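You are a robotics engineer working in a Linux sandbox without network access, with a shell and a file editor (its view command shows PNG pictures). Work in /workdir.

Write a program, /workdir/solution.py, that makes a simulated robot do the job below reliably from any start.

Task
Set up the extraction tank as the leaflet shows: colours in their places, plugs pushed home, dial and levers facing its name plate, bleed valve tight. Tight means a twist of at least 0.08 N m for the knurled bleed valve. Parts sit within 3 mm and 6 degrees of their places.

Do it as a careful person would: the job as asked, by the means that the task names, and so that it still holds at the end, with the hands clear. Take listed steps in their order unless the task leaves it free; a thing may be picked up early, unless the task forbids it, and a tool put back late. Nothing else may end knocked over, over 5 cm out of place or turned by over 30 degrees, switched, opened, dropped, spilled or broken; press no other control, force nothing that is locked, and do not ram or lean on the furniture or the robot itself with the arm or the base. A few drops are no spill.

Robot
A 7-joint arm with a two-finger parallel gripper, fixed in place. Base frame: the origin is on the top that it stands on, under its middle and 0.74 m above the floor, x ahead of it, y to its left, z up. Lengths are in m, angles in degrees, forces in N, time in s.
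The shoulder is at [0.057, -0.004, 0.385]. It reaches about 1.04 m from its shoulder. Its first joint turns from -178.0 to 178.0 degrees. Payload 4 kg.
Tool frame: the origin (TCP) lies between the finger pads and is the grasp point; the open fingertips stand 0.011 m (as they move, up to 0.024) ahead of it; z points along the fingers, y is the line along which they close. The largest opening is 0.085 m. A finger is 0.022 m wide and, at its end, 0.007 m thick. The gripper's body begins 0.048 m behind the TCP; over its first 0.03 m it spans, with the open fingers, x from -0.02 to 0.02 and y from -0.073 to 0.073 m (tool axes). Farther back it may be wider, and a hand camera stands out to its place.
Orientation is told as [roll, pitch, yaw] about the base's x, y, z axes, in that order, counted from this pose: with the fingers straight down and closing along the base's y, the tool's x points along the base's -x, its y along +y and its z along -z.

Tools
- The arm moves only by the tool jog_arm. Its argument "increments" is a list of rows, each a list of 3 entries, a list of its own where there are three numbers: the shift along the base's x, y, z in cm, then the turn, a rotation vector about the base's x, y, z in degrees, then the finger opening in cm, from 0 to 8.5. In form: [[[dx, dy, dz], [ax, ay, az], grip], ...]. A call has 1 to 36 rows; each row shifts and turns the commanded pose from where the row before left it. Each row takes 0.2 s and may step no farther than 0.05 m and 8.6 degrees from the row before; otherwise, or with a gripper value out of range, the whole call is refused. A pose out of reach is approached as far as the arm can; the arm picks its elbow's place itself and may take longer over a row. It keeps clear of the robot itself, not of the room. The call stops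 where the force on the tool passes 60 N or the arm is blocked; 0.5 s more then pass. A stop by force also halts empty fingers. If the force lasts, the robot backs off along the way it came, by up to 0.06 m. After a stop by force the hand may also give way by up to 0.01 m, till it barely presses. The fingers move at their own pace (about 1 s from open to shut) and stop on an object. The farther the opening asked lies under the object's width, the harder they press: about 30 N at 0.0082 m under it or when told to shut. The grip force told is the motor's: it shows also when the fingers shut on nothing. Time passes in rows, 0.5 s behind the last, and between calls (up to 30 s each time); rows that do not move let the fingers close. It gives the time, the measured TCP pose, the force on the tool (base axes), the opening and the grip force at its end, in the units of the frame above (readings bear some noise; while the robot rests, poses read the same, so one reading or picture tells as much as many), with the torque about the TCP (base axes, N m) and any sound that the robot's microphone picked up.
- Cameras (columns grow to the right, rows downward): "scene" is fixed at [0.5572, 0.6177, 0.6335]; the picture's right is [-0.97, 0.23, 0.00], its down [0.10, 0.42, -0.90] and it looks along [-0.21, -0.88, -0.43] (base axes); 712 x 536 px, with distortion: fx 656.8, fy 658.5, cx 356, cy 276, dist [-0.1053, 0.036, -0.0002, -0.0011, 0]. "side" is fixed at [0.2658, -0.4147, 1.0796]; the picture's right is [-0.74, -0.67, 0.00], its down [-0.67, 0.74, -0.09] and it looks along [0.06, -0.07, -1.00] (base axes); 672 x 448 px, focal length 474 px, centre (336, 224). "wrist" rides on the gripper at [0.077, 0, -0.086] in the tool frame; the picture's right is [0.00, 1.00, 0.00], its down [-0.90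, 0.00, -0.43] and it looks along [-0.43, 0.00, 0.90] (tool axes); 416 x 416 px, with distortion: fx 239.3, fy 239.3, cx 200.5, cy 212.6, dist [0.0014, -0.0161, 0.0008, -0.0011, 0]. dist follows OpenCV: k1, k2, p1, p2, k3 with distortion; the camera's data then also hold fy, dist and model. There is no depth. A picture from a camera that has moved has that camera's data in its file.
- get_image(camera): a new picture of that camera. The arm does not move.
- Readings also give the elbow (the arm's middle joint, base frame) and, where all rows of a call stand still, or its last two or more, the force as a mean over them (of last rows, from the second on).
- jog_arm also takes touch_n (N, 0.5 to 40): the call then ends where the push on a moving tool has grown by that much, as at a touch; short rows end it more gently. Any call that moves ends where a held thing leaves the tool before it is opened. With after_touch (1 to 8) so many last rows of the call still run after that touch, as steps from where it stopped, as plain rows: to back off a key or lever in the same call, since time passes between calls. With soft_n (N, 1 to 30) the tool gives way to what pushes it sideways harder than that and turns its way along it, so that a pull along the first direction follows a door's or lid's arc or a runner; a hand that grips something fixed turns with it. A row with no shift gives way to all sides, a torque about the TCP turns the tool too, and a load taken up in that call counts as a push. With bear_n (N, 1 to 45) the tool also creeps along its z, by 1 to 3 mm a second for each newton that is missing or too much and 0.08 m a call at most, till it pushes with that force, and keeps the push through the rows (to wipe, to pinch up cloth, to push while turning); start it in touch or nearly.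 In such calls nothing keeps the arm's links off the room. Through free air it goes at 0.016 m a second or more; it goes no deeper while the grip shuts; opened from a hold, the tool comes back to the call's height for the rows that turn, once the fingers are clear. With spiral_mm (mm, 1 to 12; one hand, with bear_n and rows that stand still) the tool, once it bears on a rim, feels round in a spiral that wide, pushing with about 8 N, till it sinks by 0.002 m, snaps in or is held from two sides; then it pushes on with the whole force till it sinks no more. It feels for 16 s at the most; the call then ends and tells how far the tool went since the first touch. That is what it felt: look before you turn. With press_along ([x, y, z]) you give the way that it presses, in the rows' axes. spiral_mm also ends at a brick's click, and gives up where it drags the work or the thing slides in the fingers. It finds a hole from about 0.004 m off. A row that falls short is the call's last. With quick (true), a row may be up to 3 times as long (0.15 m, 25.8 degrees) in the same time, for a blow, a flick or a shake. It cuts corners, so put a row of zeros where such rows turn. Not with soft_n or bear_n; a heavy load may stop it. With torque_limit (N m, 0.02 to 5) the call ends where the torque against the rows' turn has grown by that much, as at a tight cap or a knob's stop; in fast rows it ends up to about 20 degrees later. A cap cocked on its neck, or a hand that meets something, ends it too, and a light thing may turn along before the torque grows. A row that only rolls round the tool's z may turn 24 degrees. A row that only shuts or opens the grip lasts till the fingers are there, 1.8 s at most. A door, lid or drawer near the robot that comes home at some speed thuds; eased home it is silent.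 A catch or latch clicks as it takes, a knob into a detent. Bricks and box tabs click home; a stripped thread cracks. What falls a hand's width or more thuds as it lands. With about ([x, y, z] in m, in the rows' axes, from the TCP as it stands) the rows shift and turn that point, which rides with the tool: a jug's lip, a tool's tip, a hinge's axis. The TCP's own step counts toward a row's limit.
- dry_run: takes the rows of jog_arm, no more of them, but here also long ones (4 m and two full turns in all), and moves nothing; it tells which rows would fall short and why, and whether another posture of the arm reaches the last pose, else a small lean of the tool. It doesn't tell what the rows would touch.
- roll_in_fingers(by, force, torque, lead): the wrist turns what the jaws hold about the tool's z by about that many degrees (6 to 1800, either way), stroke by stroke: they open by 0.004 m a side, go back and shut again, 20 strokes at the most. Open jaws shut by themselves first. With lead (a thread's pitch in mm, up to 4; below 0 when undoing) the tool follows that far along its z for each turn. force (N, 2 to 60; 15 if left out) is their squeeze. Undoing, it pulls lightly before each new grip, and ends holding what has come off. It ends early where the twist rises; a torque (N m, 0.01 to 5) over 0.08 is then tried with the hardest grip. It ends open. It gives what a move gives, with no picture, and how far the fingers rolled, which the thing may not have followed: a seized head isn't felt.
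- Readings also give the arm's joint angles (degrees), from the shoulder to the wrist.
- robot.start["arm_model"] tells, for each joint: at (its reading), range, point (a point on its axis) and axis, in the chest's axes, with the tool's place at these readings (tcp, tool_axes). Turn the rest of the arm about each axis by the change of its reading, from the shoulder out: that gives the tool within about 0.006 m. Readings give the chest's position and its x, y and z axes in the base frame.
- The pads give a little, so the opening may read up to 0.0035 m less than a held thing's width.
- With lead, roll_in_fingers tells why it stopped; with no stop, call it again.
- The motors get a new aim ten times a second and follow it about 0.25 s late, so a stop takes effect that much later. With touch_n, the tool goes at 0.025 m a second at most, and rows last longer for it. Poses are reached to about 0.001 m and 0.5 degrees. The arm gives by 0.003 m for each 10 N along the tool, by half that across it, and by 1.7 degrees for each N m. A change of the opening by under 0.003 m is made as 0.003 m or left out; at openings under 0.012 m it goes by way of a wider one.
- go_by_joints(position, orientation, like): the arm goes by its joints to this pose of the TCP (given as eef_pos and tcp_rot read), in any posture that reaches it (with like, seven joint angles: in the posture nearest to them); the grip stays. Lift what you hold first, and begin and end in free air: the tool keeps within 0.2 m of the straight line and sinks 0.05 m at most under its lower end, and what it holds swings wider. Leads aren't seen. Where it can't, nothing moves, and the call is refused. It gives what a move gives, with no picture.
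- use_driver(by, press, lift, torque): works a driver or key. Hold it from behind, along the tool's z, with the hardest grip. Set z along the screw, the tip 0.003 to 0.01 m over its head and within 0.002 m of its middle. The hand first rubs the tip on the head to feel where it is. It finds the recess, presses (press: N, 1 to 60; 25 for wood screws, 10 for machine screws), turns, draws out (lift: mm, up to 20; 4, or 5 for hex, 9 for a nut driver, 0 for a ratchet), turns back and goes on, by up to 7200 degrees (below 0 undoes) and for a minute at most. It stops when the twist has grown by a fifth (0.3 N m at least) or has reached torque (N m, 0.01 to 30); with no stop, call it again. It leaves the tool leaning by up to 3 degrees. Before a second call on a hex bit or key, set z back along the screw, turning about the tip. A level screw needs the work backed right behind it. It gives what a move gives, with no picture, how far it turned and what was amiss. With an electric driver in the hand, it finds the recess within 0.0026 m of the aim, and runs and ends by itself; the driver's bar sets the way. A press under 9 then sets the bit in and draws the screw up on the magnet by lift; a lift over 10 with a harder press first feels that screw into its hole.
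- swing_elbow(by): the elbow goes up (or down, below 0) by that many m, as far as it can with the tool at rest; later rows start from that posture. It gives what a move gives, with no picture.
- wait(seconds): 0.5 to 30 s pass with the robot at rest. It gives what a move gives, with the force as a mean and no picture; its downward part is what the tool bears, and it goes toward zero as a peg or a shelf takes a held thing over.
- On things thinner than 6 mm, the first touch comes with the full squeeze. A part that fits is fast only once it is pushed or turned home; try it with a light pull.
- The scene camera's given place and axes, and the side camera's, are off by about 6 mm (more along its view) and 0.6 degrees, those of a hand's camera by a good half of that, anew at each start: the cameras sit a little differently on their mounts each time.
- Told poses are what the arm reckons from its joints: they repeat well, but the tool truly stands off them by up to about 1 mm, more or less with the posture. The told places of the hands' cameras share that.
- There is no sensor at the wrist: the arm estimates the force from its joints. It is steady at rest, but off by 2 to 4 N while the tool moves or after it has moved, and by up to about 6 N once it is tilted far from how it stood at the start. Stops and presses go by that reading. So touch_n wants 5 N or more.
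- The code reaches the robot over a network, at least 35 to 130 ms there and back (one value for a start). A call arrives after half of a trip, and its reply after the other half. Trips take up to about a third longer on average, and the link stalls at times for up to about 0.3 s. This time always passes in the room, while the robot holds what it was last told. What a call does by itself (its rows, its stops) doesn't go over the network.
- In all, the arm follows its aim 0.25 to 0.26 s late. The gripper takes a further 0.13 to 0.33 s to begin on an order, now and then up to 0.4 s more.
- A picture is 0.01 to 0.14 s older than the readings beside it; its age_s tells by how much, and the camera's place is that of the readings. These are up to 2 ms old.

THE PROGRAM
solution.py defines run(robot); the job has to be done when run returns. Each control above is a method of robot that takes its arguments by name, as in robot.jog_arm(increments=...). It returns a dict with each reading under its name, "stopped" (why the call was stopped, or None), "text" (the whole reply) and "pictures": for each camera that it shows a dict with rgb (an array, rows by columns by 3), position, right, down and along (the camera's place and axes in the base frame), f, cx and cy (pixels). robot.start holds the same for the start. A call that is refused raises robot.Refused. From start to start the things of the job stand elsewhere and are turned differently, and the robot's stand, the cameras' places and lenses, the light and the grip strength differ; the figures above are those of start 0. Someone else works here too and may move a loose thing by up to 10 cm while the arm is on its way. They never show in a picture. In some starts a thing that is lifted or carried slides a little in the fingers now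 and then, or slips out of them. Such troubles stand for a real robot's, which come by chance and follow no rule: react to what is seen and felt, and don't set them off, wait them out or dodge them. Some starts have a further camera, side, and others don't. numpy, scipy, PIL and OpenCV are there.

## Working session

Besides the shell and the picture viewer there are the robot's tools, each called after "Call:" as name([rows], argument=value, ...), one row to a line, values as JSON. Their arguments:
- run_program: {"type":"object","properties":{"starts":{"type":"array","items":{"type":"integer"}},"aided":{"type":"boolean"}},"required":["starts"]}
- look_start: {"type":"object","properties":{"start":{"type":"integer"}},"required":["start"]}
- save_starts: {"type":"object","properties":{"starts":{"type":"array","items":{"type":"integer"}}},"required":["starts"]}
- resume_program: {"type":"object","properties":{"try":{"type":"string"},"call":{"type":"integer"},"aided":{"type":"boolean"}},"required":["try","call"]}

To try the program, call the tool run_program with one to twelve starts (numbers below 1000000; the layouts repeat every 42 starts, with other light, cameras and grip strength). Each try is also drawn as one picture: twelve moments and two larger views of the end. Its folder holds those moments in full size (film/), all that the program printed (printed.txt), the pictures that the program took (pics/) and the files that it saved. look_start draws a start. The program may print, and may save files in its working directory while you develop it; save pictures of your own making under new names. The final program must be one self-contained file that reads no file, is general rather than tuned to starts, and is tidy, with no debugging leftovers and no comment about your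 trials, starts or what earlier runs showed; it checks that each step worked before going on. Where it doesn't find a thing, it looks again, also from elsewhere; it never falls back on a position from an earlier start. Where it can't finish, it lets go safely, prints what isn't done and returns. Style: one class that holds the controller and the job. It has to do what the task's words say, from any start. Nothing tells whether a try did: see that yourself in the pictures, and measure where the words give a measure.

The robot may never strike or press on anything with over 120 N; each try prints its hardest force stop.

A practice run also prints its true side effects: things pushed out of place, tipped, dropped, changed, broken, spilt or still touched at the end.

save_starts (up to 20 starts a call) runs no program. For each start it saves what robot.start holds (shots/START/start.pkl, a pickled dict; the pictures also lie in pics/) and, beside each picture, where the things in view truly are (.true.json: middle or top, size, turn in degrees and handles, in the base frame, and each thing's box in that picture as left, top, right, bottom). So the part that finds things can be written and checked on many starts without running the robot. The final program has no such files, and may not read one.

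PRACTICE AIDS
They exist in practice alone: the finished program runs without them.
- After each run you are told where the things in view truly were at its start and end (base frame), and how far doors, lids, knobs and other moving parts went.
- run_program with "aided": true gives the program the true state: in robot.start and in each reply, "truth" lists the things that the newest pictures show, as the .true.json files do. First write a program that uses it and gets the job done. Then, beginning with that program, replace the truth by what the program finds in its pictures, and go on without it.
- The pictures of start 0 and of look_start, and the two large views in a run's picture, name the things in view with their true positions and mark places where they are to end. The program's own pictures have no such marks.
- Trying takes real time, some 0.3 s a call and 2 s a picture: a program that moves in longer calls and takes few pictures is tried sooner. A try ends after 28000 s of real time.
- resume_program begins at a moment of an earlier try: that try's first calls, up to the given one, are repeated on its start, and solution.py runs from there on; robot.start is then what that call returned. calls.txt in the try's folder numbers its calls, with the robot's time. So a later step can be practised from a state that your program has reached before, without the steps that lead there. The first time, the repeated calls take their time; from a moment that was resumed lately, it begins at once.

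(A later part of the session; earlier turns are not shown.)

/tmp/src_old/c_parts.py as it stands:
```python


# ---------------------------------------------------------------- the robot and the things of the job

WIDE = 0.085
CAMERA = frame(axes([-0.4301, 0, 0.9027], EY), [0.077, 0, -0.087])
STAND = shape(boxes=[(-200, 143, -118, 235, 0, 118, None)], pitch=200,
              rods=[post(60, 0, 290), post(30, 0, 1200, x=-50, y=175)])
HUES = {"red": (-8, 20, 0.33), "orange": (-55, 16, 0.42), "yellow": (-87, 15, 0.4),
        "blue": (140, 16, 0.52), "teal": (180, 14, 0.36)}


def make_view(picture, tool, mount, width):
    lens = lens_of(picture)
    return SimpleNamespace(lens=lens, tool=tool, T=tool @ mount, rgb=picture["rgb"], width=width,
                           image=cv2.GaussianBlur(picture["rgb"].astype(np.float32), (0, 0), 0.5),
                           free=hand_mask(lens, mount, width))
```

```bash
cd /workdir; cat src/c_parts.py src/c_plan.py
```

```text
# ---------------------------------------------------------------- the robot's and the job's shapes (mm)

def attitudes(*groups):
    """Rotations in which a body may rest, from groups of (yaw step, tip angle, rolls)."""
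    return np.concatenate([
        (turn(EZ, np.arange(0, 360, step))[:, None] @ turn(EX, tip) @ turn(EZ, np.array(rolls))).reshape(-1, 3, 3)
        for step, tip, rolls in groups])


def halo(x, y, colour="table"):
    """Patches of the ground's colour round a body."""
    return [(p, EZ * x * y / 15, colour) for a, b in rim_lines(x, y, 0) for p in stations(a, b, 25)]


def hold(width, contacts, closing=None, cost=0):
    """A way to grip: the points midway between the pads, and the closing line (None: any across z)."""
    return SimpleNamespace(width=width * MM, contacts=np.array(contacts, float) * MM, closing=closing, cost=cost)


def shank(width, z0, z1):
    return hold(width, stations((0, 0, z0), (0, 0, z1), 1))


def lengthwise(length, radius):
    return hold(length, field(*[np.linspace(-0.7, 0.7, 5) * radius] * 2, length / 2), EZ, 10)


def small(**details):
    return shape(**{"slack": np.array([5, 5, 5, 15, 15, 15]), "round": True, "small": True, **details})


def large(**details):
    return shape(**{"slack": np.array([20, 20, 0.01, 0.01, 0.01, 10]), "round": False, "small": False,
                    "rests": attitudes((20, 0, [0])), "pitch": 4, **details})


def tube(colour):
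    return small(
        rods=[post(9, 0, 50, "grey"), post(9.02, 30, 48.2, colour)], holes=[(0, 0, 2, 50, 8)],
        mark=(colour, [0, 0, 39], 7), heights=np.arange(9, 50, 7), foot=9 * MM, berth=9 * MM,
        rests=attitudes((360, 0, [0]), (20, 90, [0]), (45, 60, [0]), (45, 105, [0])),
        holds=[shank(18, 3, 50), lengthwise(50, 9)])


def cartridge(colour):
    return small(
        rods=[post(2.85, 0, 9, "white"), post(9.25, 12, 69.8, "white"), post(9.3, 42.8, 64.8, colour),
              post(11.1, 69.8, 71)], holes=[(0, 0, 35, 71, 8)],
        mark=(colour, [0, 0, 54], 7), heights=np.arange(10, 75, 7), foot=3 * MM, berth=9.3 * MM,
        rests=attitudes((360, 0, [0]), (60, 15, [0]), (20, 88, [0]), (30, 70, [0]), (30, 106, [0])),
        holds=[shank(18.6, 13, 68), lengthwise(71, 3)])


def leaflet():
    up = turn(EX, 63.3) @ EY

    def on(x, s):
        return np.array([x, -96, 0]) + s * up

    face = 1000 * np.cross(EX, up)
    return large(
        lines=[(on(*a[:2]), on(*b[:2])) for edges in ((-210, 210, 0, 297), (77, 195, 14, 85))
               for a, b in box_lines((*edges, 0, 0))[:4]],
        glass=[(-212, 212, on(0, s)[1] - 2, 100, 0, on(0, s + 24.75)[2]) for s in np.arange(12) * 24.75],
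        patches=[(on(x, s), face, "grey") for x in (-195, -70, 65, 203) for s in (7, 40, 90, 180)]
        + [(on(x, s), face, "teal") for x in (85, 110, 136, 160, 187) for s in (22, 72)]
        + [((x, -111, 0), 1000 * EZ, "table") for x in np.linspace(-200, 200, 15)],
        mark=("teal", on(136, 50), 20), heights=[45])


ROW = (-46, 0, 46)
COLOURS = ("red", "yellow", "blue")
STOPCOCK = small(
    rods=[post(2.8, 0, 9, "white"), post(7.45, 9, 35, "white"), ((0, -6, 20.3), (0, -11.4, 20.3), 3.3, None)],
    boxes=[(-1.6, 1.6, -19, -11.4, 12, 29.8, "orange")], holes=[(0, 0, 26, 35, 3)], round=False,
    mark=("orange", [0, -15, 21], 5), heights=np.arange(3, 40, 5), foot=3 * MM, berth=3 * MM,
    rests=attitudes((30, 0, [0]), (24, 90, [-75, 75, -130, 130])),
    holds=[shank(14.9, 9, 35), hold(26.4, stations((0, -5.8, 12), (0, -5.8, 30), 1), EY, 10), lengthwise(35, 4)])
GAUGE = small(
    rods=[post(3.7, 0, 10.3, "yellow"), post(6.7, 10.3, 18.3, "yellow"), post(3.8, 18.3, 26),
          ((0, -9.8, 46), (0, 9.8, 46), 20.7, "black"), ((0, -10, 46), (0, -9.8, 46), 19.5, "white")],
    mark=("black", [0, 0, 46], 12), heights=[11, 20, 30, 45, 55], foot=4.5 * MM, berth=4.5 * MM, round=False,
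    rests=attitudes((30, 0, [0]), (30, 88, [0, 180]), (45, 40, [0, 180]), (30, 100, [-90, 90])),
    holds=[hold(19.8, field(np.arange(-12, 13, 4), 0, np.arange(32, 64, 2)), EY),
           hold(41.4, stations((0, -9, 46), (0, 9, 46), 1), EX, 6)])
VALVE = small(
    rods=[post(4.5, 0, 16), post(12.6, 16, 29, "yellow")],
    mark=("yellow", [0, 0, 23], 8), heights=[6, 13, 22, 32], foot=4.8 * MM, berth=4.5 * MM,
    rests=attitudes((360, 0, [0]), (360, 180, [0]), (30, 70, [0]), (30, 90, [0])), holds=[shank(25.4, 16, 29)])
TANK = large(
    boxes=[(-88, 88, -50, 50, 0, 9, "grey")], lines=rim_lines(88, 50, 72) + rim_lines(80, 42, 72),
    glass=[(-88, 88, y, y + 8, 9, 72) for y in (-50, 42)] + [(x, x + 8, -50, 50, 9, 72) for x in (-88, 80)],
    patches=halo(98, 60), mark=("grey", [0, 0, 9], 20), heights=[9])
RACK = large(
    boxes=[(-79, 79, -41, 41, 0, 3.5, "white"), (-66, 66, -16, 16, 3.5, 30, "white")],
    holes=[(x, 0, 3, 30, 9.8) for x in ROW], mark=("white", [0, 0, 15], 14), heights=[21],
    patches=halo(89, 51, "tinted") + [((x, 0, 30.1), 100 * EZ, "black") for x in ROW],
    slack=np.array([20, 20, 4, 2, 2, 10]),
    holds=[hold(32, field(np.arange(-40, 41, 4), 0, np.arange(5, 30, 1.5)), EY)])
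LID = large(
    boxes=[(-88, 88, -50, 50, 8, 16, "teal"), (-62, 62, -13, 13, 16, 30, "teal")], glass=[(-79, 79, -41, 41, 0, 8)],
    rods=[post(9.7, 16, 30, "yellow", x, 33) for x in (-66, 66)], mark=("teal", [0, 0, 20], 20), heights=[26],
    holes=[(x, 0, 21, 30, 3.4) for x in ROW] + [(-66, 33, 19, 30, 5.3), (66, 33, 19, 30, 5.6)],
    slack=np.array([20, 20, 4, 2, 2, 10]),
    holds=[hold(26, field(np.arange(-32, 33, 4), 0, np.arange(17, 30, 1.5)), EY)])
BOARD = large(
    boxes=[(-85, 85, -120, 120, 0, 6, "grey"), (-72, 72, -105, 50, 6, 20, "grey"), (-72, 72, 64, 106, 6, 24, "grey")],
    holes=[(x, y, 11, 20, 3.5) for x in (-50, 0, 50) for y in (28, -25)]
    + [(x, 85, 6, 24, 10) for x in (-50, 0, 50)] + [(x, -85, 9, 20, 5) for x in (-40, 40)],
    patches=halo(95, 130), mark=("grey", [0, 0, 15], 25), heights=[15])
STAND = large(boxes=[(-200, 143, -118, 235, 0, 118, "grey")], pitch=200,
              rods=[post(60, 0, 290), post(30, 0, 1200, x=-50, y=175)])
UNSEEN = large(boxes=[(-1500, 1500, -1500, 1500, 0, 270, "grey")], pitch=1000)
LARGE_THINGS = {"leaflet": leaflet(), "board": BOARD, "tank": TANK, "lid": LID, "rack": RACK}
SMALL_THINGS = {**{f"{c} cartridge": cartridge(c) for c in COLOURS}, "gauge": GAUGE, "valve": VALVE,
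                **{f"{c} tube": tube(c) for c in COLOURS}, **{f"stopcock {k}": STOPCOCK for k in (1, 2, 3)}}
BODIES = {**LARGE_THINGS, **SMALL_THINGS}


# ---------------------------------------------------------------- choosing grips

WIDE = 0.085
GAP = 4 * MM          # between a pad and a part while the fingers go round it
SKIM = 0.8 * MM       # between the fingertips and the table


@lru_cache(None)
def finger_planes(width):
    """The faces (blocks, 6, 4) of the finger on the tool's +y side."""
    planes = [np.unique(ConvexHull(block).equations.round(7), axis=0) for block in hand_blocks(width)[1:10:2]]
    return np.array([np.resize(p, (6, 4)) for p in planes], np.float32)


def hand_room(poses, width, things):
    """How near the hand comes to the things at each of many poses; it may come nearer to the table."""
    width = round(width, 3)
    balls = placed(hand_balls(width), poses).astype(np.float32)
    room = np.minimum(clearance(balls, things, False), clearance(balls, []) + GAP - SKIM)
    edges = [carry(t.T, t.body.points[::2 if t.body.small else 1]) for t in things
             if np.linalg.norm(poses[:, :3, 3] - middle_of(t), axis=1).min() < t.body.size + 0.06]
    if edges:
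        local = carry(inverse(poses).astype(np.float32), np.concatenate(edges).astype(np.float32))
        local[..., 1] = np.abs(local[..., 1])
        near = np.all(np.abs(local - [0, width / 2 + 0.015, -0.02]) < [0.022, 0.028, 0.052], -1)
        planes = finger_planes(width)
        depth = np.einsum("nk,bfk->nbf", local[near], planes[..., :3]) + planes[..., 3]
        np.minimum.at(room, np.nonzero(near)[0], depth.max(2).min(1))
    return room


def above_table(poses, width):
    """The tool poses, raised as far as it takes to keep the fingertips off the table."""
    lowest = carry(poses, hand_blocks(width)[:4].reshape(-1, 3))[..., 2].min(-1)
    return shifted(poses, np.maximum(SKIM - lowest, 0)[..., None] * EZ)


def grips(thing, hold):
    """Tool poses in a thing's frame that take it by a hold as it lies, and how poor each grip is."""
    down = -thing.T[2, :3]
    if hold.closing is not None:
        lines = np.array([hold.closing, -hold.closing])
    else:
        lines = turn(EZ, np.arange(0, 360, 15)) @ (EX if stands(thing) else unit(np.cross(EZ, down)))
    lines = lines[np.abs(lines @ down) < (0.55 if stands(thing) else 0.35)]
    if not len(lines):
        return np.zeros((0, 4, 4)), np.zeros(0)
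    plumb = -EZ if stands(thing) else down
    ahead = plumb - (lines @ plumb)[:, None] * lines
    tilts = np.arange(-60, 61, 15 if thing.body.small else 5)
    R = (axes(ahead, np.cross(lines, ahead))[:, None] @ turn(EY, tilts)).reshape(-1, 1, 1, 3, 3)
    tip, centre = finger_reach(hold.width), hold.contacts.mean(0)
    anchors = hold.contacts[spread_out(hold.contacts, -np.linalg.norm(hold.contacts - centre, axis=1),
                                       (3.5 if thing.body.small else 7.5) * MM, 24)]
    depths = np.array([-1, 2, 4, 7, 11, 16] if thing.body.small else [1, 3, 5, 7]) * MM
    poses = frame(R, anchors[:, None] - R[..., 2] * (tip - depths)[:, None]).reshape(-1, 4, 4)
    poses = inverse(thing.T) @ above_table(thing.T @ poses, hold.width)
    keys = np.c_[poses[:, :3, 3] / (2 * MM), poses[:, :3, 1:3].reshape(-1, 6) * 50]
    poses = poses[np.unique(keys.round(), axis=0, return_index=True)[1]]
    local = carry(inverse(poses).astype(np.float32), hold.contacts.astype(np.float32))
    inside = np.minimum(np.minimum(0.011 - np.abs(local[..., 0]), tip - local[..., 2]), local[..., 2] - tip + 0.03)
    share = (inside > 0.5 * MM) / np.maximum((inside > 0.5 * MM).sum(1, keepdims=True), 1)
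    pinch = share @ hold.contacts
    length = np.sqrt(12 * np.maximum(share @ np.sum(hold.contacts ** 2, 1) - np.sum(pinch ** 2, 1), 0))
    local = carry(inverse(poses).astype(np.float32), thing.body.points[::8].astype(np.float32))
    buried = np.max((tip - local[..., 2]) * (np.abs(local[..., 0]) < 0.014), 1)
    costs = (hold.cost + 1.2 * np.maximum(17 - length / MM, 0) + 2 * np.maximum(5.5 - inside.max(1) / MM, 0)
             + (0.06 if thing.body.small else 0.25) * np.linalg.norm(pinch - thing.body.middle, axis=1) / MM
             + 0.4 * np.maximum(buried / MM - 24, 0)
             + 0.3 * np.abs(between(poses[:, :3, 1], down) - 90) * (not stands(thing)))
    return poses[length > 3.5 * MM], costs[length > 3.5 * MM]


def tightness(room):
    """The cost of little room for the hand; without room it is past all others."""
    return np.where(room > 0.4 * MM, 4 * np.maximum(GAP - 0.2 * MM - room, 0) / MM + np.maximum(8 - room / MM, 0) / 4, 999)


def awkwardness(arm, poses, weight):
    """The cost of leaning the tool; out of reach it is past all others."""
    tilt = between(poses[..., :3, 2], -EZ)
    return np.where(in_reach(arm, poses) & (tilt < 77), weight * tilt + 0.3 * np.maximum(tilt - 48, 0), 999)


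def make_site(base, frames, depth=0.0, costs=0.0, push=0, screwed=False):
    """Where a thing may go: poses in the frame of a base (or the robot's), each so deep in a hole."""
    frames = np.reshape(frames, (-1, 4, 4))
    return SimpleNamespace(base=base, frames=frames, depth=depth, costs=np.zeros(len(frames)) + costs,
                           push=push, screwed=screwed)


def goals_of(site):
    return site.frames if site.base is None else site.base.T @ site.frames


def all_round(frames, step=15):
    return (np.reshape(frames, (-1, 1, 4, 4)) @ frame(turn(EZ, np.arange(0, 360, step)))).reshape(-1, 4, 4)


def room_to_take(thing, picks, width, others):
    """The least room that the hand has as it comes down round a thing to each of many poses."""
    room = hand_room(picks, width + 2 * GAP, [thing, *others])
    for rise, opening, things in ((0, width + MM, [thing]), (0.015, width + 2 * GAP, others), (0.035, width + 2 * GAP, others)):
        ok = room > 0
        if ok.any():
            found = hand_room(shifted(picks[ok], rise * EZ), opening, things)
            room[ok] = np.minimum(room[ok], found if rise else np.sign(found))
    return room


def best_move(arm, thing, site, others, worst, usable):
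    """The best way to take a thing to a site with room for the hand, or None if all cost more than the worst."""
    goals, best = goals_of(site), None
    for hold in thing.body.holds:
        poses, costs = grips(thing, hold)
        costs = costs + awkwardness(arm, thing.T @ poses, 0.05)
        if site.screwed:
            costs[between(poses[:, :3, 2], -EZ) + np.linalg.norm(poses[:, :2, 3], axis=1) / MM > 1] = 999
        keep = np.argsort(costs)[:min(np.sum(costs < worst), 200000 // len(goals))]
        poses, picks = poses[keep], thing.T @ poses[keep]
        places = goals @ poses[:, None]
        turned = 3 - np.einsum("nmij,nij->nm", places[..., :3, :3], picks[:, :3, :3])
        pairs = costs[keep, None] + site.costs + awkwardness(arm, places, 0.15) + 0.7 * turned
        order = np.argsort(pairs.min(1))[:2400]
        for chunk in np.split(order, np.arange(40, len(order), 40)):
            chunk = chunk[pairs[chunk].min(1) < worst - 3]
            if not len(chunk):
                break
            totals = pairs[chunk] + tightness(room_to_take(thing, picks[chunk], hold.width, others))[:, None]
            first = np.argsort(totals, axis=None)[:80]
            i, j = np.unravel_index(first[totals.flat[first] < worst], totals.shape)
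            if not len(i):
                continue
            totals = totals[i, j] + tightness(hand_room(places[chunk[i], j], hold.width + GAP, others))
            for k in np.argsort(totals):
                move = SimpleNamespace(grip=poses[chunk[i[k]]], width=hold.width, site=site, goal=j[k], cost=totals[k])
                if move.cost < worst and usable(picks[chunk[i[k]]]) and usable(places[chunk[i[k]], j[k]]):
                    best, worst = move, move.cost
    return best
```

```bash
cd /workdir; cat src/d_motion.py src/e_see.py
```

```text
# ---------------------------------------------------------------- the job

class Stuck(Exception):
    """The job can't go on."""


class TankJob:
    """The arm's controller and the job that it does."""

    def __init__(self, robot):
        self.robot = robot
        self.arm = measure_arm(robot.start)
        self.chance = np.random.default_rng(0)
        self.mount, self.camera_offsets, self.cast = CAMERA, [], np.zeros(2, np.float32)
        self.top = None
        self.things = {"stand": make_thing(STAND, frame(), "stand")}
        self.assembly = []
        self.held = None
        self.opening = WIDE
        self.aim = None
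        self.note(robot.start)

    # ------------------------------------------------------------ moving

    def note(self, reply):
        self.reply, self.joints, self.width = reply, np.array(reply["joint angles"]), reply["width"]
        self.tool = frame(Rotation.from_euler("xyz", reply["tcp_rot"], degrees=True).as_matrix() @ DOWN,
                          reply["eef_pos"])
        if self.aim is None or reply["stopped"] or np.any(np.greater(gap(self.aim, self.tool), (2 * MM, 1.2))):
            self.aim = self.tool
        if self.held:
            self.held.T = self.tool @ self.held.in_hand
        return reply

    def line(self, T, step=0.02, **options):
        """Moves the tool straight to a pose."""
        shift, twist = T[:3, 3] - self.aim[:3, 3], rotvec(T[:3, :3] @ self.aim[:3, :3].T)
        n = int(np.clip(np.ceil(max(np.linalg.norm(shift) / step, np.linalg.norm(twist) / 7)), 1, 36))
        self.aim = T
        row = [list(shift / n * 100), list(twist / n), self.opening * 100]
        return self.note(self.robot.jog_arm(increments=[row] * n, **options))

    def set_opening(self, opening):
        self.opening = float(np.clip(opening, 0, WIDE))
        return self.line(self.aim)

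    def besides(self, thing):
        return [other for other in self.things.values() if other is not thing]

    def obstacles(self):
        return self.besides(self.held)

    def load_balls(self):
        """Balls in the tool's frame that cover the hand and what it holds."""
        balls = hand_balls(round(self.width, 3))
        if self.held:
            balls = np.r_[balls, placed(body_balls(self.held.body), self.held.in_hand[None])[0]]
        return balls

    def arm_room(self, joints):
        return clearance(arm_balls(self.arm, joints), self.obstacles())

    def good_postures(self, T, near):
        """Joint angles that reach a pose with room for the links, the easiest first."""
        swings = np.array([0, -12, 12, -25, 25, -40, 40, -55, 55])
        found = postures(self.arm, T, swings)
        spare = np.minimum(found - self.arm.range[:, 0], self.arm.range[:, 1] - found)
        spare[:, 3] += 6
        cost = (0.6 * np.tile(np.abs(swings), 2) + 0.15 * np.abs(found - near).max(1)
                + 0.1 * np.abs(found[:, 4]) + 2 * np.maximum(22 - spare.min(1), 0)
                + 2 * np.maximum(18 - np.abs(found[:, 5]), 0))
        good = (spare.min(1) > 7) & in_reach(self.arm, T)
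        if good.any():
            good[good] = self.arm_room(found[good]) > 0.024
        order = np.argsort(cost[good])
        return found[good][order], cost[good][order]

    def usable(self, T):
        return len(self.good_postures(T, self.joints)[0]) > 0

    def leg_is_clear(self, start, end):
        path = np.linspace(start, end, int(np.abs(end - start).max() / 3) + 4)
        room = self.arm_room(path)
        if room.min() < min(0.02, room[0] - MM):
            return False
        room = clearance(placed(self.load_balls(), forward(self.arm, path)[2]), self.obstacles())
        return room.min() > min(0.015, room[0] - 2 * MM, room[-1] - 2 * MM)

    def raised(self, joints, lift):
        T = shifted(forward(self.arm, joints[None])[2][0], lift * EZ)
        found = postures(self.arm, pulled_in(self.arm, T), np.arange(-60, 61, 5))
        return found[np.abs(found - joints).sum(1).argmin()]

    def route(self, end):
        """Joint angles to pass on the way to the given ones, or None."""
        start, middle = self.joints, (self.joints + end) / 2
        ways = [[]]
        for lift in (0.04, 0.08, 0.14, 0.22, 0.32):
            a, b, m = (self.raised(q, lift) for q in (start, end, middle))
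            ways += [[m], [a], [b], [a, b], [a, m, b]]
        for way in ways:
            stops = [start, *way, end]
            inside = all(np.all((q > self.arm.range[:, 0] + 2) & (q < self.arm.range[:, 1] - 2)) for q in way)
            if inside and all(self.leg_is_clear(a, b) for a, b in zip(stops, stops[1:])):
                return [q for a, b in zip(stops, stops[1:]) for q in straight_legs(self.arm, a, b)]
        return None

    def travel(self, T):
        """Takes the tool to a pose in free air; tells whether it got there."""
        for end in self.good_postures(T, self.joints)[0][:4]:
            stops = self.route(end)
            if stops is None:
                continue
            poses = [*forward(self.arm, np.array(stops))[2][:-1], T]
            try:
                for pose, joints in zip(poses, stops):
                    self.aim = pose
                    angles = Rotation.from_matrix(pose[:3, :3] @ DOWN).as_euler("xyz", degrees=True)
                    self.note(self.robot.go_by_joints(
                        position=list(pose[:3, 3]), orientation=list(angles), like=list(joints)))
                    if self.reply["stopped"]:
                        return False
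            except self.robot.Refused:
                self.aim = self.tool
                continue
            return True
        return False

    # ------------------------------------------------------------ looking

    def shoot(self):
        """Takes a picture with the hand camera."""
        picture = self.robot.get_image(camera="wrist")["pictures"]["wrist"]
        told = told_camera(picture)
        self.camera_offsets.append(told[:3, 3] - spot(self.tool, CAMERA[:3, 3]))
        self.tool = shifted(told, -np.median(self.camera_offsets, 0)) @ inverse(CAMERA)
        if self.held:
            self.held.T = self.tool @ self.held.in_hand
        view = make_view(picture, self.tool, self.mount, self.width)
        view.maps = colour_maps(view, self.cast)
        return view

    def look_at(self, point, distance, tilts=(0, 15, 30), unlike=(), side=None, yaw=None, thing=None):
        """Pictures a point or thing, if possible from a side, at a yaw or unlike other views: a list of one or none."""
        tilt, bearing, spin = field(tilts, np.arange(0, 360, 30), np.arange(0, 360, 30)).T
        keep = (tilt > 0) | (bearing == 0)
        R = turn(EZ, bearing[keep]) @ turn(EY, 180 - tilt[keep]) @ turn(EZ, spin[keep])
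        sight = R[:, :, 2]
        tools = frame(R @ turn(EX, -8), point - distance * sight) @ inverse(self.mount)
        cost = 0.25 * np.linalg.norm(rotvec(tools[:, :3, :3] @ self.tool[:3, :3].T), axis=1)
        cost += 100 * np.linalg.norm(tools[:, :3, 3] - self.tool[:3, 3], axis=1)
        cost += 1.5 * np.maximum(between(tools[:, :3, 2], -EZ) - 35, 0)
        for view in unlike:
            cost += 3 * np.maximum(38 - between(sight, point - view.T[:3, 3]), 0)
        if side is not None:
            cost += between(-sight, side)
        if yaw is not None:
            cost += np.abs(wrap(lean_and_yaw(tools[:, :3, :3])[1] - yaw))
        if thing is not None and thing.body.small:
            eyes, which = np.unique((point - distance * sight).round(4), axis=0, return_inverse=True)
            cost += 120 * np.array([hidden_share(thing, self.besides(thing), eye) for eye in eyes])[which.ravel()]
        tries = 0
        for k in np.argsort(cost + 1000 * ~in_reach(self.arm, tools))[:200]:
            if clearance(placed(self.load_balls(), tools[k:k + 1]), self.obstacles())[0] > 0.02 and self.usable(tools[k]):
                if self.travel(tools[k]):
                    return [self.shoot()]
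                tries += 1
                if tries == 4:
                    break
        return []

    def search(self, name, views, centre, radius, least=0.72):
        """Searches the views for a thing round a centre, and tells whether it is plain to see."""
        others = self.besides(self.things.get(name))
        found = candidates(BODIES[name], views, others, centre, radius, self.top, self.chance) if views else []
        if not found or found[0].merit < least:
            return False
        thing = self.things.setdefault(name, make_thing(BODIES[name], found[0].T, name))
        old, thing.T, thing.merit = thing.T, found[0].T, found[0].merit
        self.follow(thing, old)
        return True

    def follow(self, thing, old):
        """Moves the rest of the assembly along with a member that has a new pose."""
        if any(member is thing for member in self.assembly):
            change = thing.T @ inverse(old)
            for member in self.assembly:
                member.T = member.T if member is thing else change @ member.T

    def survey(self):
        """Finds all the things of the job, and how the camera sits on the hand."""
        ahead = table_heading(self.robot.start["pictures"]["scene"])
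        self.line(shifted(self.aim, max(0.34 - self.aim[2, 3], 0) * EZ), 0.04)
        self.things["unseen"] = make_thing(UNSEEN, frame())
        outlooks = [turn(EZ, ahead + aside) @ EX * reach for reach, aside in
                    ((0.58, 0), (0.78, -8), (0.42, 22), (0.62, -28), (0.75, 18), (0.4, -20), (0.6, 40))]
        views = []

        def find_from_above(names):
            while True:
                if len(views) >= 3:
                    self.cast = colour_cast(views)
                    for view in views:
                        view.T, view.maps = view.tool @ self.mount, colour_maps(view, self.cast)
                    self.top = table_top(views)
                    unseen = self.things.pop("unseen", None)
                    names = [n for n in names if not self.search(
                        n, views, turn(EZ, ahead) @ EX * 0.55, 0.6, 0.8 if outlooks else 0.6)]
                    if unseen and "leaflet" in names:
                        self.things["unseen"] = unseen
                    if not names:
                        return
                if not outlooks:
                    raise Stuck(f"can't find the {names[0]}")
                point = outlooks.pop(0)
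                views.extend(self.look_at(point, 0.49, (0, 15, 25), side=EZ - unit(point) * (np.linalg.norm(point) - 0.5)))

        find_from_above(["leaflet", "board"])
        near = self.calibrate_on_board(views)
        find_from_above(["tank", "lid", "rack"])
        self.find_small_things(near)
        self.find_name_plate()

    def calibrate_on_board(self, far_views):
        """Pictures the board from all round with the hand turned; the views are the result."""
        board, views = self.things["board"], []
        centre, ahead = middle_of(board), heading(board.T[:3, 3])
        for yaw, bearing, distance in ((20, 0, 0.33), (80, 90, 0.25), (140, 135, 0.3), (-160, 180, 0.25),
                                       (-100, 270, 0.3), (-40, 315, 0.25)):
            out = turn(EZ, ahead + bearing) @ EX
            views += self.look_at(centre + 0.04 * out, distance, (10, 20, 30), side=EZ + 0.4 * out, yaw=ahead + yaw)
        trials = []
        for flip in (0, 180):
            for _ in range(3):
                trial = make_thing(BOARD, board.T @ frame(turn(EZ, flip), self.chance.normal(size=3) * [3 * MM, 3 * MM, 0]))
                mount = calibrate(views + far_views, trial, CAMERA)
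                trials.append((support(trial, views, []), trial.T, mount))
        _, board.T, self.mount = max(trials, key=lambda trial: trial[0])
        for view in views:
            view.T = view.tool @ self.mount
        return views

    def find_small_things(self, views):
        """Searches the board and the table round it, with more views as long as something is missing."""
        centre = self.things["board"].T[:3, 3]
        for bearings in ((), (0, 120, 240), (60, 180, 300)):
            for bearing in bearings:
                views = views + self.look_at(centre + turn(EZ, bearing) @ EX * 0.15, 0.27)
            for name in SMALL_THINGS:
                if name not in self.things:
                    self.search(name, views, centre, 0.3)
            if all(name in self.things for name in SMALL_THINGS):
                return

    def find_name_plate(self):
        """Turns the tank's frame so that its name plate is on the -y side."""
        tank, contrast = self.locate("tank"), 0
        for side in (1, -1, 1, -1):
            views = self.look_at(middle_of(tank), 0.25, (30, 40), side=EZ + side * tank.T[:3, 1])
            if views and self.confirm(tank, views):
                contrast += plate_side(tank, views)
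            if abs(contrast) > 0.4:
                tank.T = tank.T @ frame(turn(EZ, 180 * (contrast < 0)))
                self.assembly.append(tank)
                return
        raise Stuck("can't see the name plate")

    def confirm(self, thing, views):
        """Fits a thing to close views, and tells whether they show it about where it was."""
        others, old = self.besides(thing), thing.T
        slack = thing.body.slack * (0.6 if thing.body.small else 0.4)
        fit(thing, views, others, slack)
        thing.merit = hop(thing, views, others, slack, self.chance, 5)
        self.follow(thing, old)
        if thing.body.small and thing.merit < 1.0:
            self.search(thing.name, views, middle_of(thing) * [1, 1, 0] + EZ * max(old[2, 3] - 0.02, 0), 0.04, thing.merit)
        if thing.merit < 0.6:
            moved, thing.T = thing.T, old
            self.follow(thing, moved)
        return thing.merit >= 0.6

    def hunt(self, name):
        """Searches for a thing that isn't where it was: round that place, then all over the table."""
        thing = self.things.get(name)
        last = middle_of(thing or self.things["board"]) * [1, 1, 0]
        level = thing.T[2, 3] if any(member is thing for member in self.assembly) else 0
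        steps = np.arange(-0.9, 0.91, 0.2)
        places = field(steps, steps, 0)
        places = places[(inset(self.top, places) > 0) & (np.abs(np.linalg.norm(places, axis=1) - 0.55) < 0.35)]
        for centre in [last, *places[np.argsort(np.linalg.norm(places - last, axis=1))]]:
            views = self.look_at(centre, 0.33 + level)
            views += self.look_at(centre, 0.33 + level, unlike=views, yaw=lean_and_yaw(self.tool[:3, :3])[1] + 60)
            if self.search(name, views, centre + level * EZ, 0.22):
                return
        raise Stuck(f"can't find the {name}")

    def locate(self, name):
        """Finds a thing's pose from two close views, and that of its loose neighbours."""
        for _ in range(3):
            thing = self.things.get(name)
            if thing:
                distance = 0.17 if thing.body.small else 0.23
                views = self.look_at(middle_of(thing), distance, (15, 25), thing=thing)
                views += self.look_at(middle_of(thing), distance, (15, 25, 35), unlike=views, thing=thing)
                self.close_views = views
                if views and self.confirm(thing, views):
                    for other in self.loose():
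                        if other is not thing and np.linalg.norm(middle_of(other) - middle_of(thing)) < 0.08:
                            self.confirm(other, views)
                    return thing
            self.hunt(name)
        raise Stuck(f"can't make out the {name}")

    def loose(self):
        return [t for t in self.things.values() if t.body.small and not any(t is member for member in self.assembly)]

    def check_load(self):
        """Pictures the held thing and finds how it lies in the fingers; the view is the result."""
        view, thing = self.shoot(), self.held
        others, closing = self.besides(thing), self.tool[:3, 1]
        basis = axes(thing.T[:3, 2], closing)
        best, most = thing.T, -1
        for size in (0, 1, 1, 1, 2, 2, 2, 3, 3):
            slide = self.chance.normal(size=3) * size
            start = self.tool @ frame(turn(EY, 2 * slide[1]), slide * [MM, 0, MM]) @ thing.in_hand
            thing.T = start
            fit(thing, [view], others, [0.4, 2, 2, 4, 1, 8 if thing.body.small else 1], (4, 3, 2, 2, 1.5), basis)
            score = support(thing, [view], others) - 0.005 * size
            if score > most:
                best, most = thing.T, score
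        thing.T, thing.in_hand, thing.merit = best, inverse(self.tool) @ best, most
        return view
```

```bash
cd /workdir; cat src/f_job.py dev/spy.py dev/mk.sh dev/lib.py dev/t4.py dev/truth.py dev/t_moves.py
```

```text
    # ------------------------------------------------------------ taking and placing

    def ground_for(self, thing):
        """Bare places on the table, in easy reach, where a thing may lie as it does."""
        axis = thing.T[:3, 2]
        rest = from_rotvec(swing(axis, axis * [1, 1, 0] if thing.body.small else EZ)) @ thing.T[:3, :3]
        points = (thing.body.points[::max(1, len(thing.body.points) // 80)] - thing.body.middle) @ rest.T
        steps = np.arange(-0.7, 0.71, 0.02)
        places = field(steps, steps, 0.5 * MM - points[:, 2].min())
        places = places[(np.abs(np.linalg.norm(places, axis=1) - 0.53) < 0.15) & (bare_round(self.top, places) > 0.04)]
        poses = frame(turn(EZ, np.arange(0, 360, 20)), places[:, None]).reshape(-1, 4, 4)
        spare = bare_round(self.top, carry(poses, points)).min(1)
        poses, spare = poses[spare > 0.01], spare[spare > 0.01]
        spare = np.minimum(spare, clearance(placed(np.c_[points, 0 * points[:, 0]], poses), self.besides(thing), False))
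        costs = 30 * np.linalg.norm(poses[:, :3, 3] - middle_of(thing), axis=1) + 500 * np.maximum(0.03 - spare, 0)
        best = spread_out(np.c_[poses[:, :2, 3], 0.1 * poses[:, :2, 0]], -costs - 999 * (spare < 0.01), 0.03, 80)
        return make_site(None, poses[best] @ frame(rest, -rest @ thing.body.middle), costs=costs[best] - costs.min())

    def berths_for(self, thing):
        """The board's free holes in which a small thing can stand."""
        board = self.things["board"]
        holes = [h for h in holes_for(board, thing.body.berth) if all(
            np.linalg.norm((other.T[:3, 3] - spot(board.T, h[:3, 3]))[:2]) > 0.008 for other in self.loose())]
        return make_site(board, all_round(holes, 20), depth=0.018) if holes else None

    def choose(self, thing, site):
        """The next move for a thing: to its site, to a hole of the board or to a better place on the table."""
        def best(site, worst):
            return site and best_move(self.arm, thing, site, self.besides(thing), worst, self.usable)

        berths = self.berths_for(thing) if thing.body.small and not stands(thing) else None
        ground = None if thing.body.small and stands(thing) else self.ground_for(thing)
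        return best(site, 30) or best(berths, 35) or best(ground, 45) or best(site, 80) or best(berths, 80)

    def take(self, thing, move):
        """Grips a thing and lifts it; tells whether it is in the hand."""
        up = thing.T[:3, 2] if stands(thing) else EZ
        self.set_opening(WIDE)
        aboves = np.array([shifted(thing.T @ move.grip, rise * up) for rise in (0.05, 0.065, 0.08, 0.1, 0.12)])
        clear = hand_room(aboves, WIDE, self.obstacles()) > 0.012
        if not clear.any() or not self.travel(aboves[clear][0]):
            return False
        before, view = thing.T, self.shoot()
        if merit(thing, [view], self.besides(thing)) < 0.5 * thing.merit or not self.confirm(thing, self.close_views + [view]) \
                or gap(before, thing.T)[0] > 3 * MM:
            return False
        pick = above_table(thing.T @ move.grip, move.width)
        self.set_opening(move.width + 2 * GAP)
        self.line(shifted(pick, 0.015 * up))
        if self.line(pick, 2.5 * MM, touch_n=10)["stopped"] or not self.grip(move.width):
            self.let_go(move.width, up)
            return False
        self.held, thing.in_hand = thing, inverse(move.grip)
        self.line(shifted(self.aim, 0.012 * up), 3 * MM)
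        self.line(shifted(self.aim, 0.023 * up))
        self.check_load()
        return True

    def grip(self, width):
        """Shuts the fingers, and tells whether they hold something of a width."""
        self.set_opening(width - 0.009)
        return -4 * MM < self.width - width < 2 * MM

    def let_go(self, width, up=EZ):
        """Opens the fingers and draws them off."""
        if self.held:
            self.held.in_hand, self.held = None, None
        self.set_opening(max(width, self.width) + 2 * GAP - MM)
        self.line(shifted(self.aim, 0.01 * up), 5 * MM)
        self.line(shifted(self.aim, 0.04 * up))
        self.set_opening(WIDE)

    def tool_for(self, move):
        """The tool's pose that has the held thing at its goal."""
        return goals_of(move.site)[move.goal] @ inverse(self.held.in_hand)

    def put(self, move):
        """Takes the held thing to its goal and lets go of it."""
        site = move.site
        if not self.travel(shifted(self.tool_for(move), (site.depth + 0.02) * EZ)):
            raise Stuck("no way")
        view = self.check_load()
        if site.base is not None:
            self.confirm(site.base, [view])
        self.lower(move)
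        self.let_go(move.width)

    def lower(self, move):
        site, T = move.site, self.tool_for(move)
        self.line(shifted(T, (site.depth + 3 * MM) * EZ), 0.01)
        self.line(T, 2 * MM, touch_n=6)

    def install(self, name, site):
        """Brings a thing to its site, and sees that it is there."""
        for _ in range(8):
            thing = self.locate(name)
            self.confirm(site.base, self.close_views)
            if min(np.linalg.norm(thing.T[:3, 3] - goal[:3, 3]) for goal in goals_of(site)) < 2.5 * MM:
                self.assembly.append(thing)
                return
            move = self.choose(thing, site)
            if move is None:
                break
            if self.take(thing, move):
                self.put(move)
        raise Stuck(f"the {name} isn't in its place")

    def work(self):
        def at(*place):
            return frame(p=np.array(place) * MM)

        self.survey()
        tank, rack, lid = (self.things[name] for name in ("tank", "rack", "lid"))
        self.install("rack", make_site(tank, all_round(at(0, 0, 9), 180), 0.063))


import pickle,time,traceback,os
np.set_printoptions(precision=1,suppress=True,linewidth=200)
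class Spy:
    def __init__(s,r,n=0): s.r=r; s.start=r.start; s.Refused=r.Refused; s.n=n; s.log=open('log.txt','w'); s.last=r.start; s.truth=[]; s.job=None; os.makedirs('v',exist_ok=True)
    def say(s,*a): print(*a,file=s.log,flush=True)
    def __getattr__(s,n):
        def f(**kw):
            try: r=getattr(s.r,n)(**kw)
            except s.Refused as e: s.say('REFUSED',n,e); raise
            s.n+=1
            if r.get('truth'): s.truth=r['truth']
            if 'eef_pos' in r:
                s.last=r
                if n!='go_by_joints' or r['stopped']:
                    o={k:v for k,v in kw.items() if k!='increments'}
                    d=np.sum([q[0] for q in kw['increments']],0)*10 if 'increments' in kw else ''
                    extra=[l for l in r['text'].split('\n') if not l.startswith(('clock','eef_pos','tcp_rot','wrist_','width','grip_f','joint','elbow','chest','truth'))]
                    s.say('    %d %.0fs'%(s.n,r['clock']),n[:4],d,o or '','p',np.array(r['eef_pos'])*1000,'F',np.array(r['wrist_force']),'M',np.array(r['wrist_torque'])*100,'w%.1f g%.0f'%(r['width']*1000,r['grip_force']),r['stopped'] or '',' '.join(extra)[:300])
            if n=='get_image':
                pickle.dump(dict(pic=r['pictures'][kw['camera']],truth=r.get('truth'),state=snapshot(s.job,True)),open('v/%04d.pkl'%s.n,'wb'))
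            return r
        return f
def snapshot(j,light=False):
    return dict(things={n:(t.T,t.in_hand,t.merit) for n,t in j.things.items()},mount=j.mount,camera_offsets=list(j.camera_offsets),cast=j.cast,top=None if light else j.top,assembly=[t.name for t in j.assembly],held=j.held and j.held.name,opening=j.opening,aim=j.aim,tool=j.tool,width=j.width,joints=j.joints,arm=j.arm,extra={k:getattr(j,k) for k in getattr(j,'KEEP',()) if hasattr(j,k)})
def restore(j,d):
    j.things={n:make_thing({**BODIES,'stand':STAND,'unseen':UNSEEN}[n],T,n) for n,(T,h,m) in d['things'].items()}
    for n,(T,h,m) in d['things'].items(): j.things[n].in_hand=h; j.things[n].merit=m
    j.assembly=[j.things[n] for n in d['assembly']]; j.held=d['held'] and j.things[d['held']]
    for k in ('mount','camera_offsets','cast','top','opening','aim'): setattr(j,k,d[k])
    for k,v in d['extra'].items(): setattr(j,k,v)
TRUE={'board':'cartridge board','tank':'extraction tank','lid':'teal tank lid','rack':'white tube rack','gauge':'vacuum gauge','valve':'knurled bleed valve'}
def true_error(spy,t):
    w=t.name.split(); key=TRUE.get(t.name) or ('white stopcock' if w[0]=='stopcock' else w[0]+(' collection tube' if w[-1]=='tube' else ' sorbent cartridge'))
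    c=[q for q in spy.truth if q['name']==key]
    if not c: return ''
    mid=spot(t.T,(t.body.corners.min(0)+t.body.corners.max(0))/2); q=min(c,key=lambda q:np.linalg.norm(mid-q['centre']))
    return 'err %s tilt %.0f/%s yaw %.1f/%s'%((mid-q['centre'])*1000,between(t.T[:3,2],EZ),q['tilt'],heading(t.T[:3,0]),q['yaw'])
def traced(name,before=None,after=None):
    f=getattr(TankJob,name)
    def g(j,*a,**k):
        if before: before(j,*a,**k)
        r=f(j,*a,**k)
        if after: after(j,r,*a,**k)
        return r
    setattr(TankJob,name,g)
def snap(j,tag):
    j.robot.say('SNAP',j.robot.n,tag,'cpu %.0f'%time.process_time()); pickle.dump(snapshot(j),open('v/s%04d.pkl'%j.robot.n,'wb'))
def describe(j,m,t,*a):
    if m is None: return j.robot.say(' choose none')
    a=t.T@m.grip; b=goals_of(m.site)[m.goal]@m.grip
    j.robot.say(' choose',t.name,'->',m.site.base.name if m.site.base else 'ground','cost %.1f w%.1f pick%.0f place%.0f cam%s'%(m.cost,m.width/MM,between(a[:3,2],-EZ),between(b[:3,2],-EZ),'+' if b[2,0]>0 else '-'),'tip',spot(m.grip,[0,0,finger_reach(m.width)])/MM)
traced('search',after=lambda j,r,n,v,*a,**k:j.robot.say('  search',j.robot.n,n,len(v),r,'%.2f'%j.things[n].merit if r else '',true_error(j.robot,j.things[n]) if r else ''))
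traced('confirm',after=lambda j,r,t,v:j.robot.say('  confirm',j.robot.n,t.name,len(v),r,'%.2f'%t.merit,true_error(j.robot,t)))
traced('calibrate_on_board',after=lambda j,r,v:j.robot.say('  mount',(inverse(CAMERA)@j.mount)[:3,3]/MM,rotvec((inverse(CAMERA)@j.mount)[:3,:3]).round(2).tolist(),len(r),true_error(j.robot,j.things['board'])))
traced('look_at',after=lambda j,r,*a,**k:r or j.robot.say('  LOOK FAILED',a[:2]))
traced('travel',after=lambda j,r,*a,**k:r or j.robot.say('  TRAVEL FAILED'))
traced('locate',before=lambda j,n:snap(j,'locate '+n))
traced('hunt',before=lambda j,n:j.robot.say(' HUNT',n))
traced('choose',after=describe)
traced('take',after=lambda j,r,*a:j.robot.say(' take',r))
traced('lower',before=lambda j,m:(snap(j,'lower'),j.robot.say('  goal',j.tool_for(m)[:3,3]/MM),pickle.dump((m.grip,m.width,m.goal,m.site.frames,m.site.depth,m.site.push,m.site.screwed,m.site.base and m.site.base.name),open('v/m%04d.pkl'%j.robot.n,'wb'))))
def b4(j): j._h=j.held.in_hand
traced('check_load',before=b4,after=lambda j,r:j.robot.say('  load',j.robot.n,'%.2f'%j.held.merit,'slid',(spot(j.held.in_hand,j.held.body.middle)-spot(j._h,j.held.body.middle))/MM,rotvec(j.held.in_hand[:3,:3]@j._h[:3,:3].T),true_error(j.robot,j.held)))
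def resumed(robot,run,call):
    spy=Spy(robot,call); arm=pickle.load(open('/workdir/runs/%s/v/s%04d.pkl'%(run,call),'rb'))
    robot.start.setdefault('arm_model',None)
    j=TankJob.__new__(TankJob); j.robot=spy; spy.job=j; j.arm=arm['arm']; j.chance=np.random.default_rng(0); restore(j,arm); j.tool,j.width,j.joints=arm['tool'],arm['width'],arm['joints']
    m=None; p='/workdir/runs/%s/v/m%04d.pkl'%(run,call)
    if os.path.exists(p):
        g,w,goal,fr,depth,push,screwed,base=pickle.load(open(p,'rb')); m=SimpleNamespace(grip=g,width=w,goal=goal,site=make_site(base and j.things[base],fr,depth,0,push,screwed))
    return j,m
def guarded(j,f):
    try: f()
    except Exception: j.robot.say(traceback.format_exc()); print(traceback.format_exc()[-400:])
    snap(j,'end')
def run(robot):
    spy=Spy(robot); j=spy.job=TankJob(spy); guarded(j,j.work)
#!/bin/bash
cd /workdir; cat src/*.py dev/spy.py $@ > solution.py; python -c "import ast;ast.parse(open('solution.py').read())" && python -m pyflakes solution.py 2>/dev/null | grep -v "imported\|redefinition"; true
import pickle,sys,glob,os,time
for f in sorted(glob.glob('/workdir/src/*.py')):
    exec(compile(open(f).read(),f,'exec')) if os.path.basename(f)[0] in 'abc' else None
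np.set_printoptions(precision=4,suppress=True,linewidth=200)
sys.path.insert(0,'/workdir/dev')
from mont import mont
def overlay(v,things,centre=None,half=None,size=480,mask=False,gamma=0.7):
    im=(255*(np.clip(v.image[:,:,::-1],0,255)/255.)**gamma).astype(np.uint8)
    if centre is None: c=(v.lens.size-1)/2; half=max(v.lens.size)/2
    else: c=project(v,np.array(centre)[None])[0]
    k=size/(2*half); M=np.array([[k,0,size/2-k*c[0]],[0,k,size/2-k*c[1]]])
    im=cv2.warpAffine(im,M,(size,size),flags=cv2.INTER_CUBIC)
    if mask:
        m=cv2.warpAffine(v.free,M,(size,size)); cv2.drawContours(im,cv2.findContours(m,cv2.RETR_LIST,cv2.CHAIN_APPROX_NONE)[0],-1,(255,0,0),1)
    for t in things:
        P,_=outline(t.body,spot(inverse(t.T),v.T[:3,3])); P=P[visible(v,t,[o for o in things if o is not t],P)]
        for u in project(v,carry(t.T,P))@M[:,:2].T+M[:,2]:
            cv2.circle(im,(int(u[0]*8),int(u[1]*8)),6 if k>2 else 3,(255,0,255),-1,cv2.LINE_AA,3)
    return im
def ortho(v,T,hx,hy,k):
    X,Y=np.meshgrid(np.arange(-hx,hx,1/k),np.arange(hy,-hy,-1/k))
    P=carry(T,np.stack([X,Y,0*X],-1).reshape(-1,3)*MM).reshape(X.shape+(3,))
    return (255*(sample(v.image,project(v,P))[:,:,::-1]/255.)**.6).astype(np.uint8)
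RUNS=sorted(glob.glob('/workdir/runs/009*')+glob.glob('/workdir/runs/010*'),key=lambda r:int(r.split('start')[1]))
def load(r):
    S=[s for s in pickle.load(open(r+'/shots.pkl','rb')) if s['cam']=='wrist']
    tools=[frame(Rotation.from_euler('xyz',s['rot'],degrees=True).as_matrix()@DOWN,s['eef']) for s in S]
    off=np.median([told_camera(s['pic'])[:3,3]-spot(t,CAMERA[:3,3]) for s,t in zip(S,tools)],0)
    V=[]
    for s in S:
        v=make_view(s['pic'],shifted(told_camera(s['pic']),-off)@inverse(CAMERA),CAMERA,s['width']); v.told=v.T; v.tag=s["tag"]; v.truth=s['truth']; V.append(v)
    return V
def truth_of(V):
    out={}
    for v in V:
        for t in v.truth or []:
            k=t['name']
            if k=='white stopcock':
                k=next((n for n,o in out.items() if 'stopcock' in n and np.linalg.norm(np.subtract(o['centre'],t['centre']))<0.008),'white stopcock %d'%sum('white stopcock' in n for n in out))
            out.setdefault(k,t)
    return out
def things_of(d):
    out={}
    for n,(T,h,m) in d['things'].items():
        t=out[n]=make_thing({**BODIES,'stand':STAND,'unseen':UNSEEN}[n],T,n); t.in_hand=h; t.merit=m
    return out
def calls(run): return sorted(int(os.path.basename(f)[:4]) for f in glob.glob('/workdir/runs/%s/v/[0-9]*.pkl'%run))
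def snaps(run): return sorted(int(os.path.basename(f)[1:5]) for f in glob.glob('/workdir/runs/%s/v/s*.pkl'%run))
def state(run,n): return pickle.load(open('/workdir/runs/%s/v/s%04d.pkl'%(run,n),'rb'))
def shot(run,n,mount=None,maps=True):
    d=pickle.load(open('/workdir/runs/%s/v/%04d.pkl'%(run,n),'rb')); st=d['state']; told=told_camera(d['pic']); last=state(run,snaps(run)[-1])
    tool=shifted(told,-np.median(last['camera_offsets'],0))@inverse(CAMERA)
    v=make_view(d['pic'],tool,last['mount'] if mount is None else mount,st['width']); v.truth=d['truth']; v.state=st; v.n=n; v.things=things_of(st)
    if maps: v.maps=colour_maps(v,last['cast'])
    return v
def after(run,n):
    """things as known after picture n"""
    c=[k for k in calls(run) if k>n]; s=[k for k in snaps(run) if k>=n]
    if s and (not c or s[0]<c[0]): return things_of(state(run,s[0]))
    return things_of(pickle.load(open('/workdir/runs/%s/v/%04d.pkl'%(run,c[0]),'rb'))['state'])
def label(im,t): cv2.putText(im,str(t),(4,16),0,.55,(0,0,255),1,cv2.LINE_AA); return im
exec(open('/workdir/dev/lib.py').read())
data=pickle.load(open('/tmp/fing.pkl','rb'))
P=dict(ya=42.6,xa=-10.,yb=42.9,zt=9.5,xc=10.,yd=44.2,ye=49.8,zf=-26.5)
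def mk(p):
    L=[]
    for s in (-1,1):
        L+=[((p['xa'],s*p['ya'],6),(p['xa'],s*p['ya'],-22)),((-7,s*p['yb'],10),(7,s*p['yb'],10)),((10.5,s*44,p['zt']),(10.5,s*49,p['zt'])),
            ((11,s*p['yd'],6),(11,s*p['yd'],-23)),((11,s*p['ye'],7),(11,s*p['ye'],-23)),((11,s*45,p['zf']),(11,s*49,p['zf']))]
    return shape(lines=L,patches=[((0,0,0),EZ,'grey')],small=False,pitch=1)
P['zt']=8; keys=['ya','yb','zt','yd','ye','zf']; rng=np.random.default_rng(0)
good=[i for i,(n,v) in enumerate(data) if n[-2:] in('t2','t7','t9','12','16','23','24','29','21')]
T=[make_thing(mk(P),frame()) for _ in data]
for it in range(6):
    body=mk(P); H=np.eye(6)*.01; g=np.zeros(6)
    for i,((n,v),t) in enumerate(zip(data,T)):
        t.body=body
        if it<2:
            best=(-1,None)
            for k in range(15):
                t.T=frame(p=rng.normal(size=3)*2*MM*(k>0)); fit(t,[v],[],[3,3,3,.01,.01,.01],(5,3,2,2)); best=max(best,(support(t,[v],[]),t.T),key=lambda a:a[0])
            t.T=best[1]
        fit(t,[v],[],[3,3,3,.01,.01,.01],(3,2,2))
        if i in good:
            q=edge_rows(v,t,[],3); J=np.stack([np.sum((mk({**P,k:P[k]+.01}).points-body.points)[q.seen]/.01*q.normal,1) for k in keys],1)
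            w=trust(q,3); r=q.offset+q.normal@t.T[:3,3]; H+=J.T@(J*w[:,None]); g+=J.T@(w*r)
    x=np.linalg.solve(H,g); m=np.mean([T[i].T[:3,3] for i in good],0)
    for k,d in zip(keys,x): P[k]+=d
    for t in T: t.T=shifted(t.T,-m*[1,0,1])
print({k:round(float(v),2) for k,v in P.items()})
for (n,v),t in zip(data,T):
    t.body=mk(P); fit(t,[v],[],[3,3,3,.01,.01,.01],(3,2,2)); print(n,(t.T[:3,3]/MM).round(2),round(support(t,[v],[]),2),((inverse(CAMERA)@inverse(t.T)@v.T)[:3,3]/MM).round(1))
cv2.imwrite('/workdir/viz/a.png',mont([overlay(v,[t],[0,.047,-.008],50,400,gamma=.45) for (n,v),t in list(zip(data,T))[:4]],4,400,400))
import json,glob,pickle,numpy as np
def things(s):
    th={}
    for f in glob.glob(f'/workdir/shots/{s}/pics/*.true.json'):
        for t in json.load(open(f))['things']:
            th.setdefault((t['name'],tuple(t['centre'])),t)
    return list(th.values())
def get(s,name):
    return [t for t in things(s) if name in t['name']]
exec(open('/workdir/dev/lib.py').read())
store={**pickle.load(open('/workdir/dev/store0.pkl','rb')),**pickle.load(open('/workdir/dev/store1.pkl','rb'))}
def nm(k):
    w=k.split()
    return 'gauge' if 'gauge' in k else 'valve' if 'valve' in k else 'stopcock %d'%(int(w[-1])%3+1) if 'stopcock' in k else w[0]+' '+w[-1]
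for r in RUNS[int(sys.argv[1])::2][:int(sys.argv[2])]:
    s=int(r.split('start')[1]); arm=measure_arm(pickle.load(open(f'/workdir/shots/{s}/start.pkl','rb')))
    TR=truth_of(load(r)); _,bT,poses=store[r]; th={'board':make_thing(BOARD,bT),'stand':make_thing(STAND,frame())}
    for k,T in poses.items(): th[nm(k)]=make_thing(SMALL_THINGS[nm(k)],T)
    for k,n,z in (('extraction tank','tank',0),('white tube rack','rack',.006),('teal tank lid','lid',.006),('leaflet','leaflet',0)):
        th[n]=make_thing(LARGE_THINGS[n],frame(turn(EZ,TR[k]['yaw']),[*TR[k]['centre'][:2],z]))
    P=lambda *p:frame(p=np.array(p)*MM)
    sites=[('rack',make_site(th['tank'],all_round(P(0,0,9),180)))]
    sites+=[(c+' tube',make_site(th['rack'],all_round(P(x,0,3)))) for c,x in zip(COLOURS,ROW)]
    sites+=[('lid',make_site(th['tank'],P(0,0,64))),('gauge',make_site(th['lid'],P(-66,33,19.7))),('valve',make_site(th['lid'],all_round(P(66,33,19)),screwed=True))]
    sites+=[('stopcock %d'%(k+1),make_site(th['lid'],P(x,0,21))) for k,x in enumerate(ROW)]
    sites+=[(c+' cartridge',make_site(th['lid'],all_round(P(x,0,47)))) for c,x in zip(COLOURS,ROW)]
    print('start',s)
    for n,site in sites:
        if n not in th: continue
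        t=th[n]; t0=time.time(); O=[o for o in th.values() if o is not t]; M=best_move(arm,t,site,O,70,lambda T:True)
        if M is None and t.body.small:
            hs=holes_for(th['board'],t.body.berth)+(holes_for(th['board'],.0045) if 'stop' in n else []); print('   park:',end='')
            site2=make_site(th['board'],all_round(hs,30)); M=best_move(arm,t,site2,O,90,lambda T:True)
        M=[M] if M else []; dt=time.time()-t0
        if M:
            m=M[0]; a=t.T@m.grip; b=goals_of(m.site)[m.goal]@m.grip
            print('  %-17s tilt%3.0f cost %4.1f w%4.1f pick%3.0f place%3.0f cam%s tip %s n%d %.1fs'%(n,between(t.T[:3,2],EZ),m.cost,m.width/MM,between(a[:3,2],-EZ),between(b[:3,2],-EZ),'+' if b[2,0]>0 else '-',np.round(spot(m.grip,[0,0,finger_reach(m.width)])/MM),len(M),dt))
        else: print('  %-17s tilt%3.0f none %.1fs'%(n,between(t.T[:3,2],EZ),dt))
        t.T=goals_of(site)[0]
```

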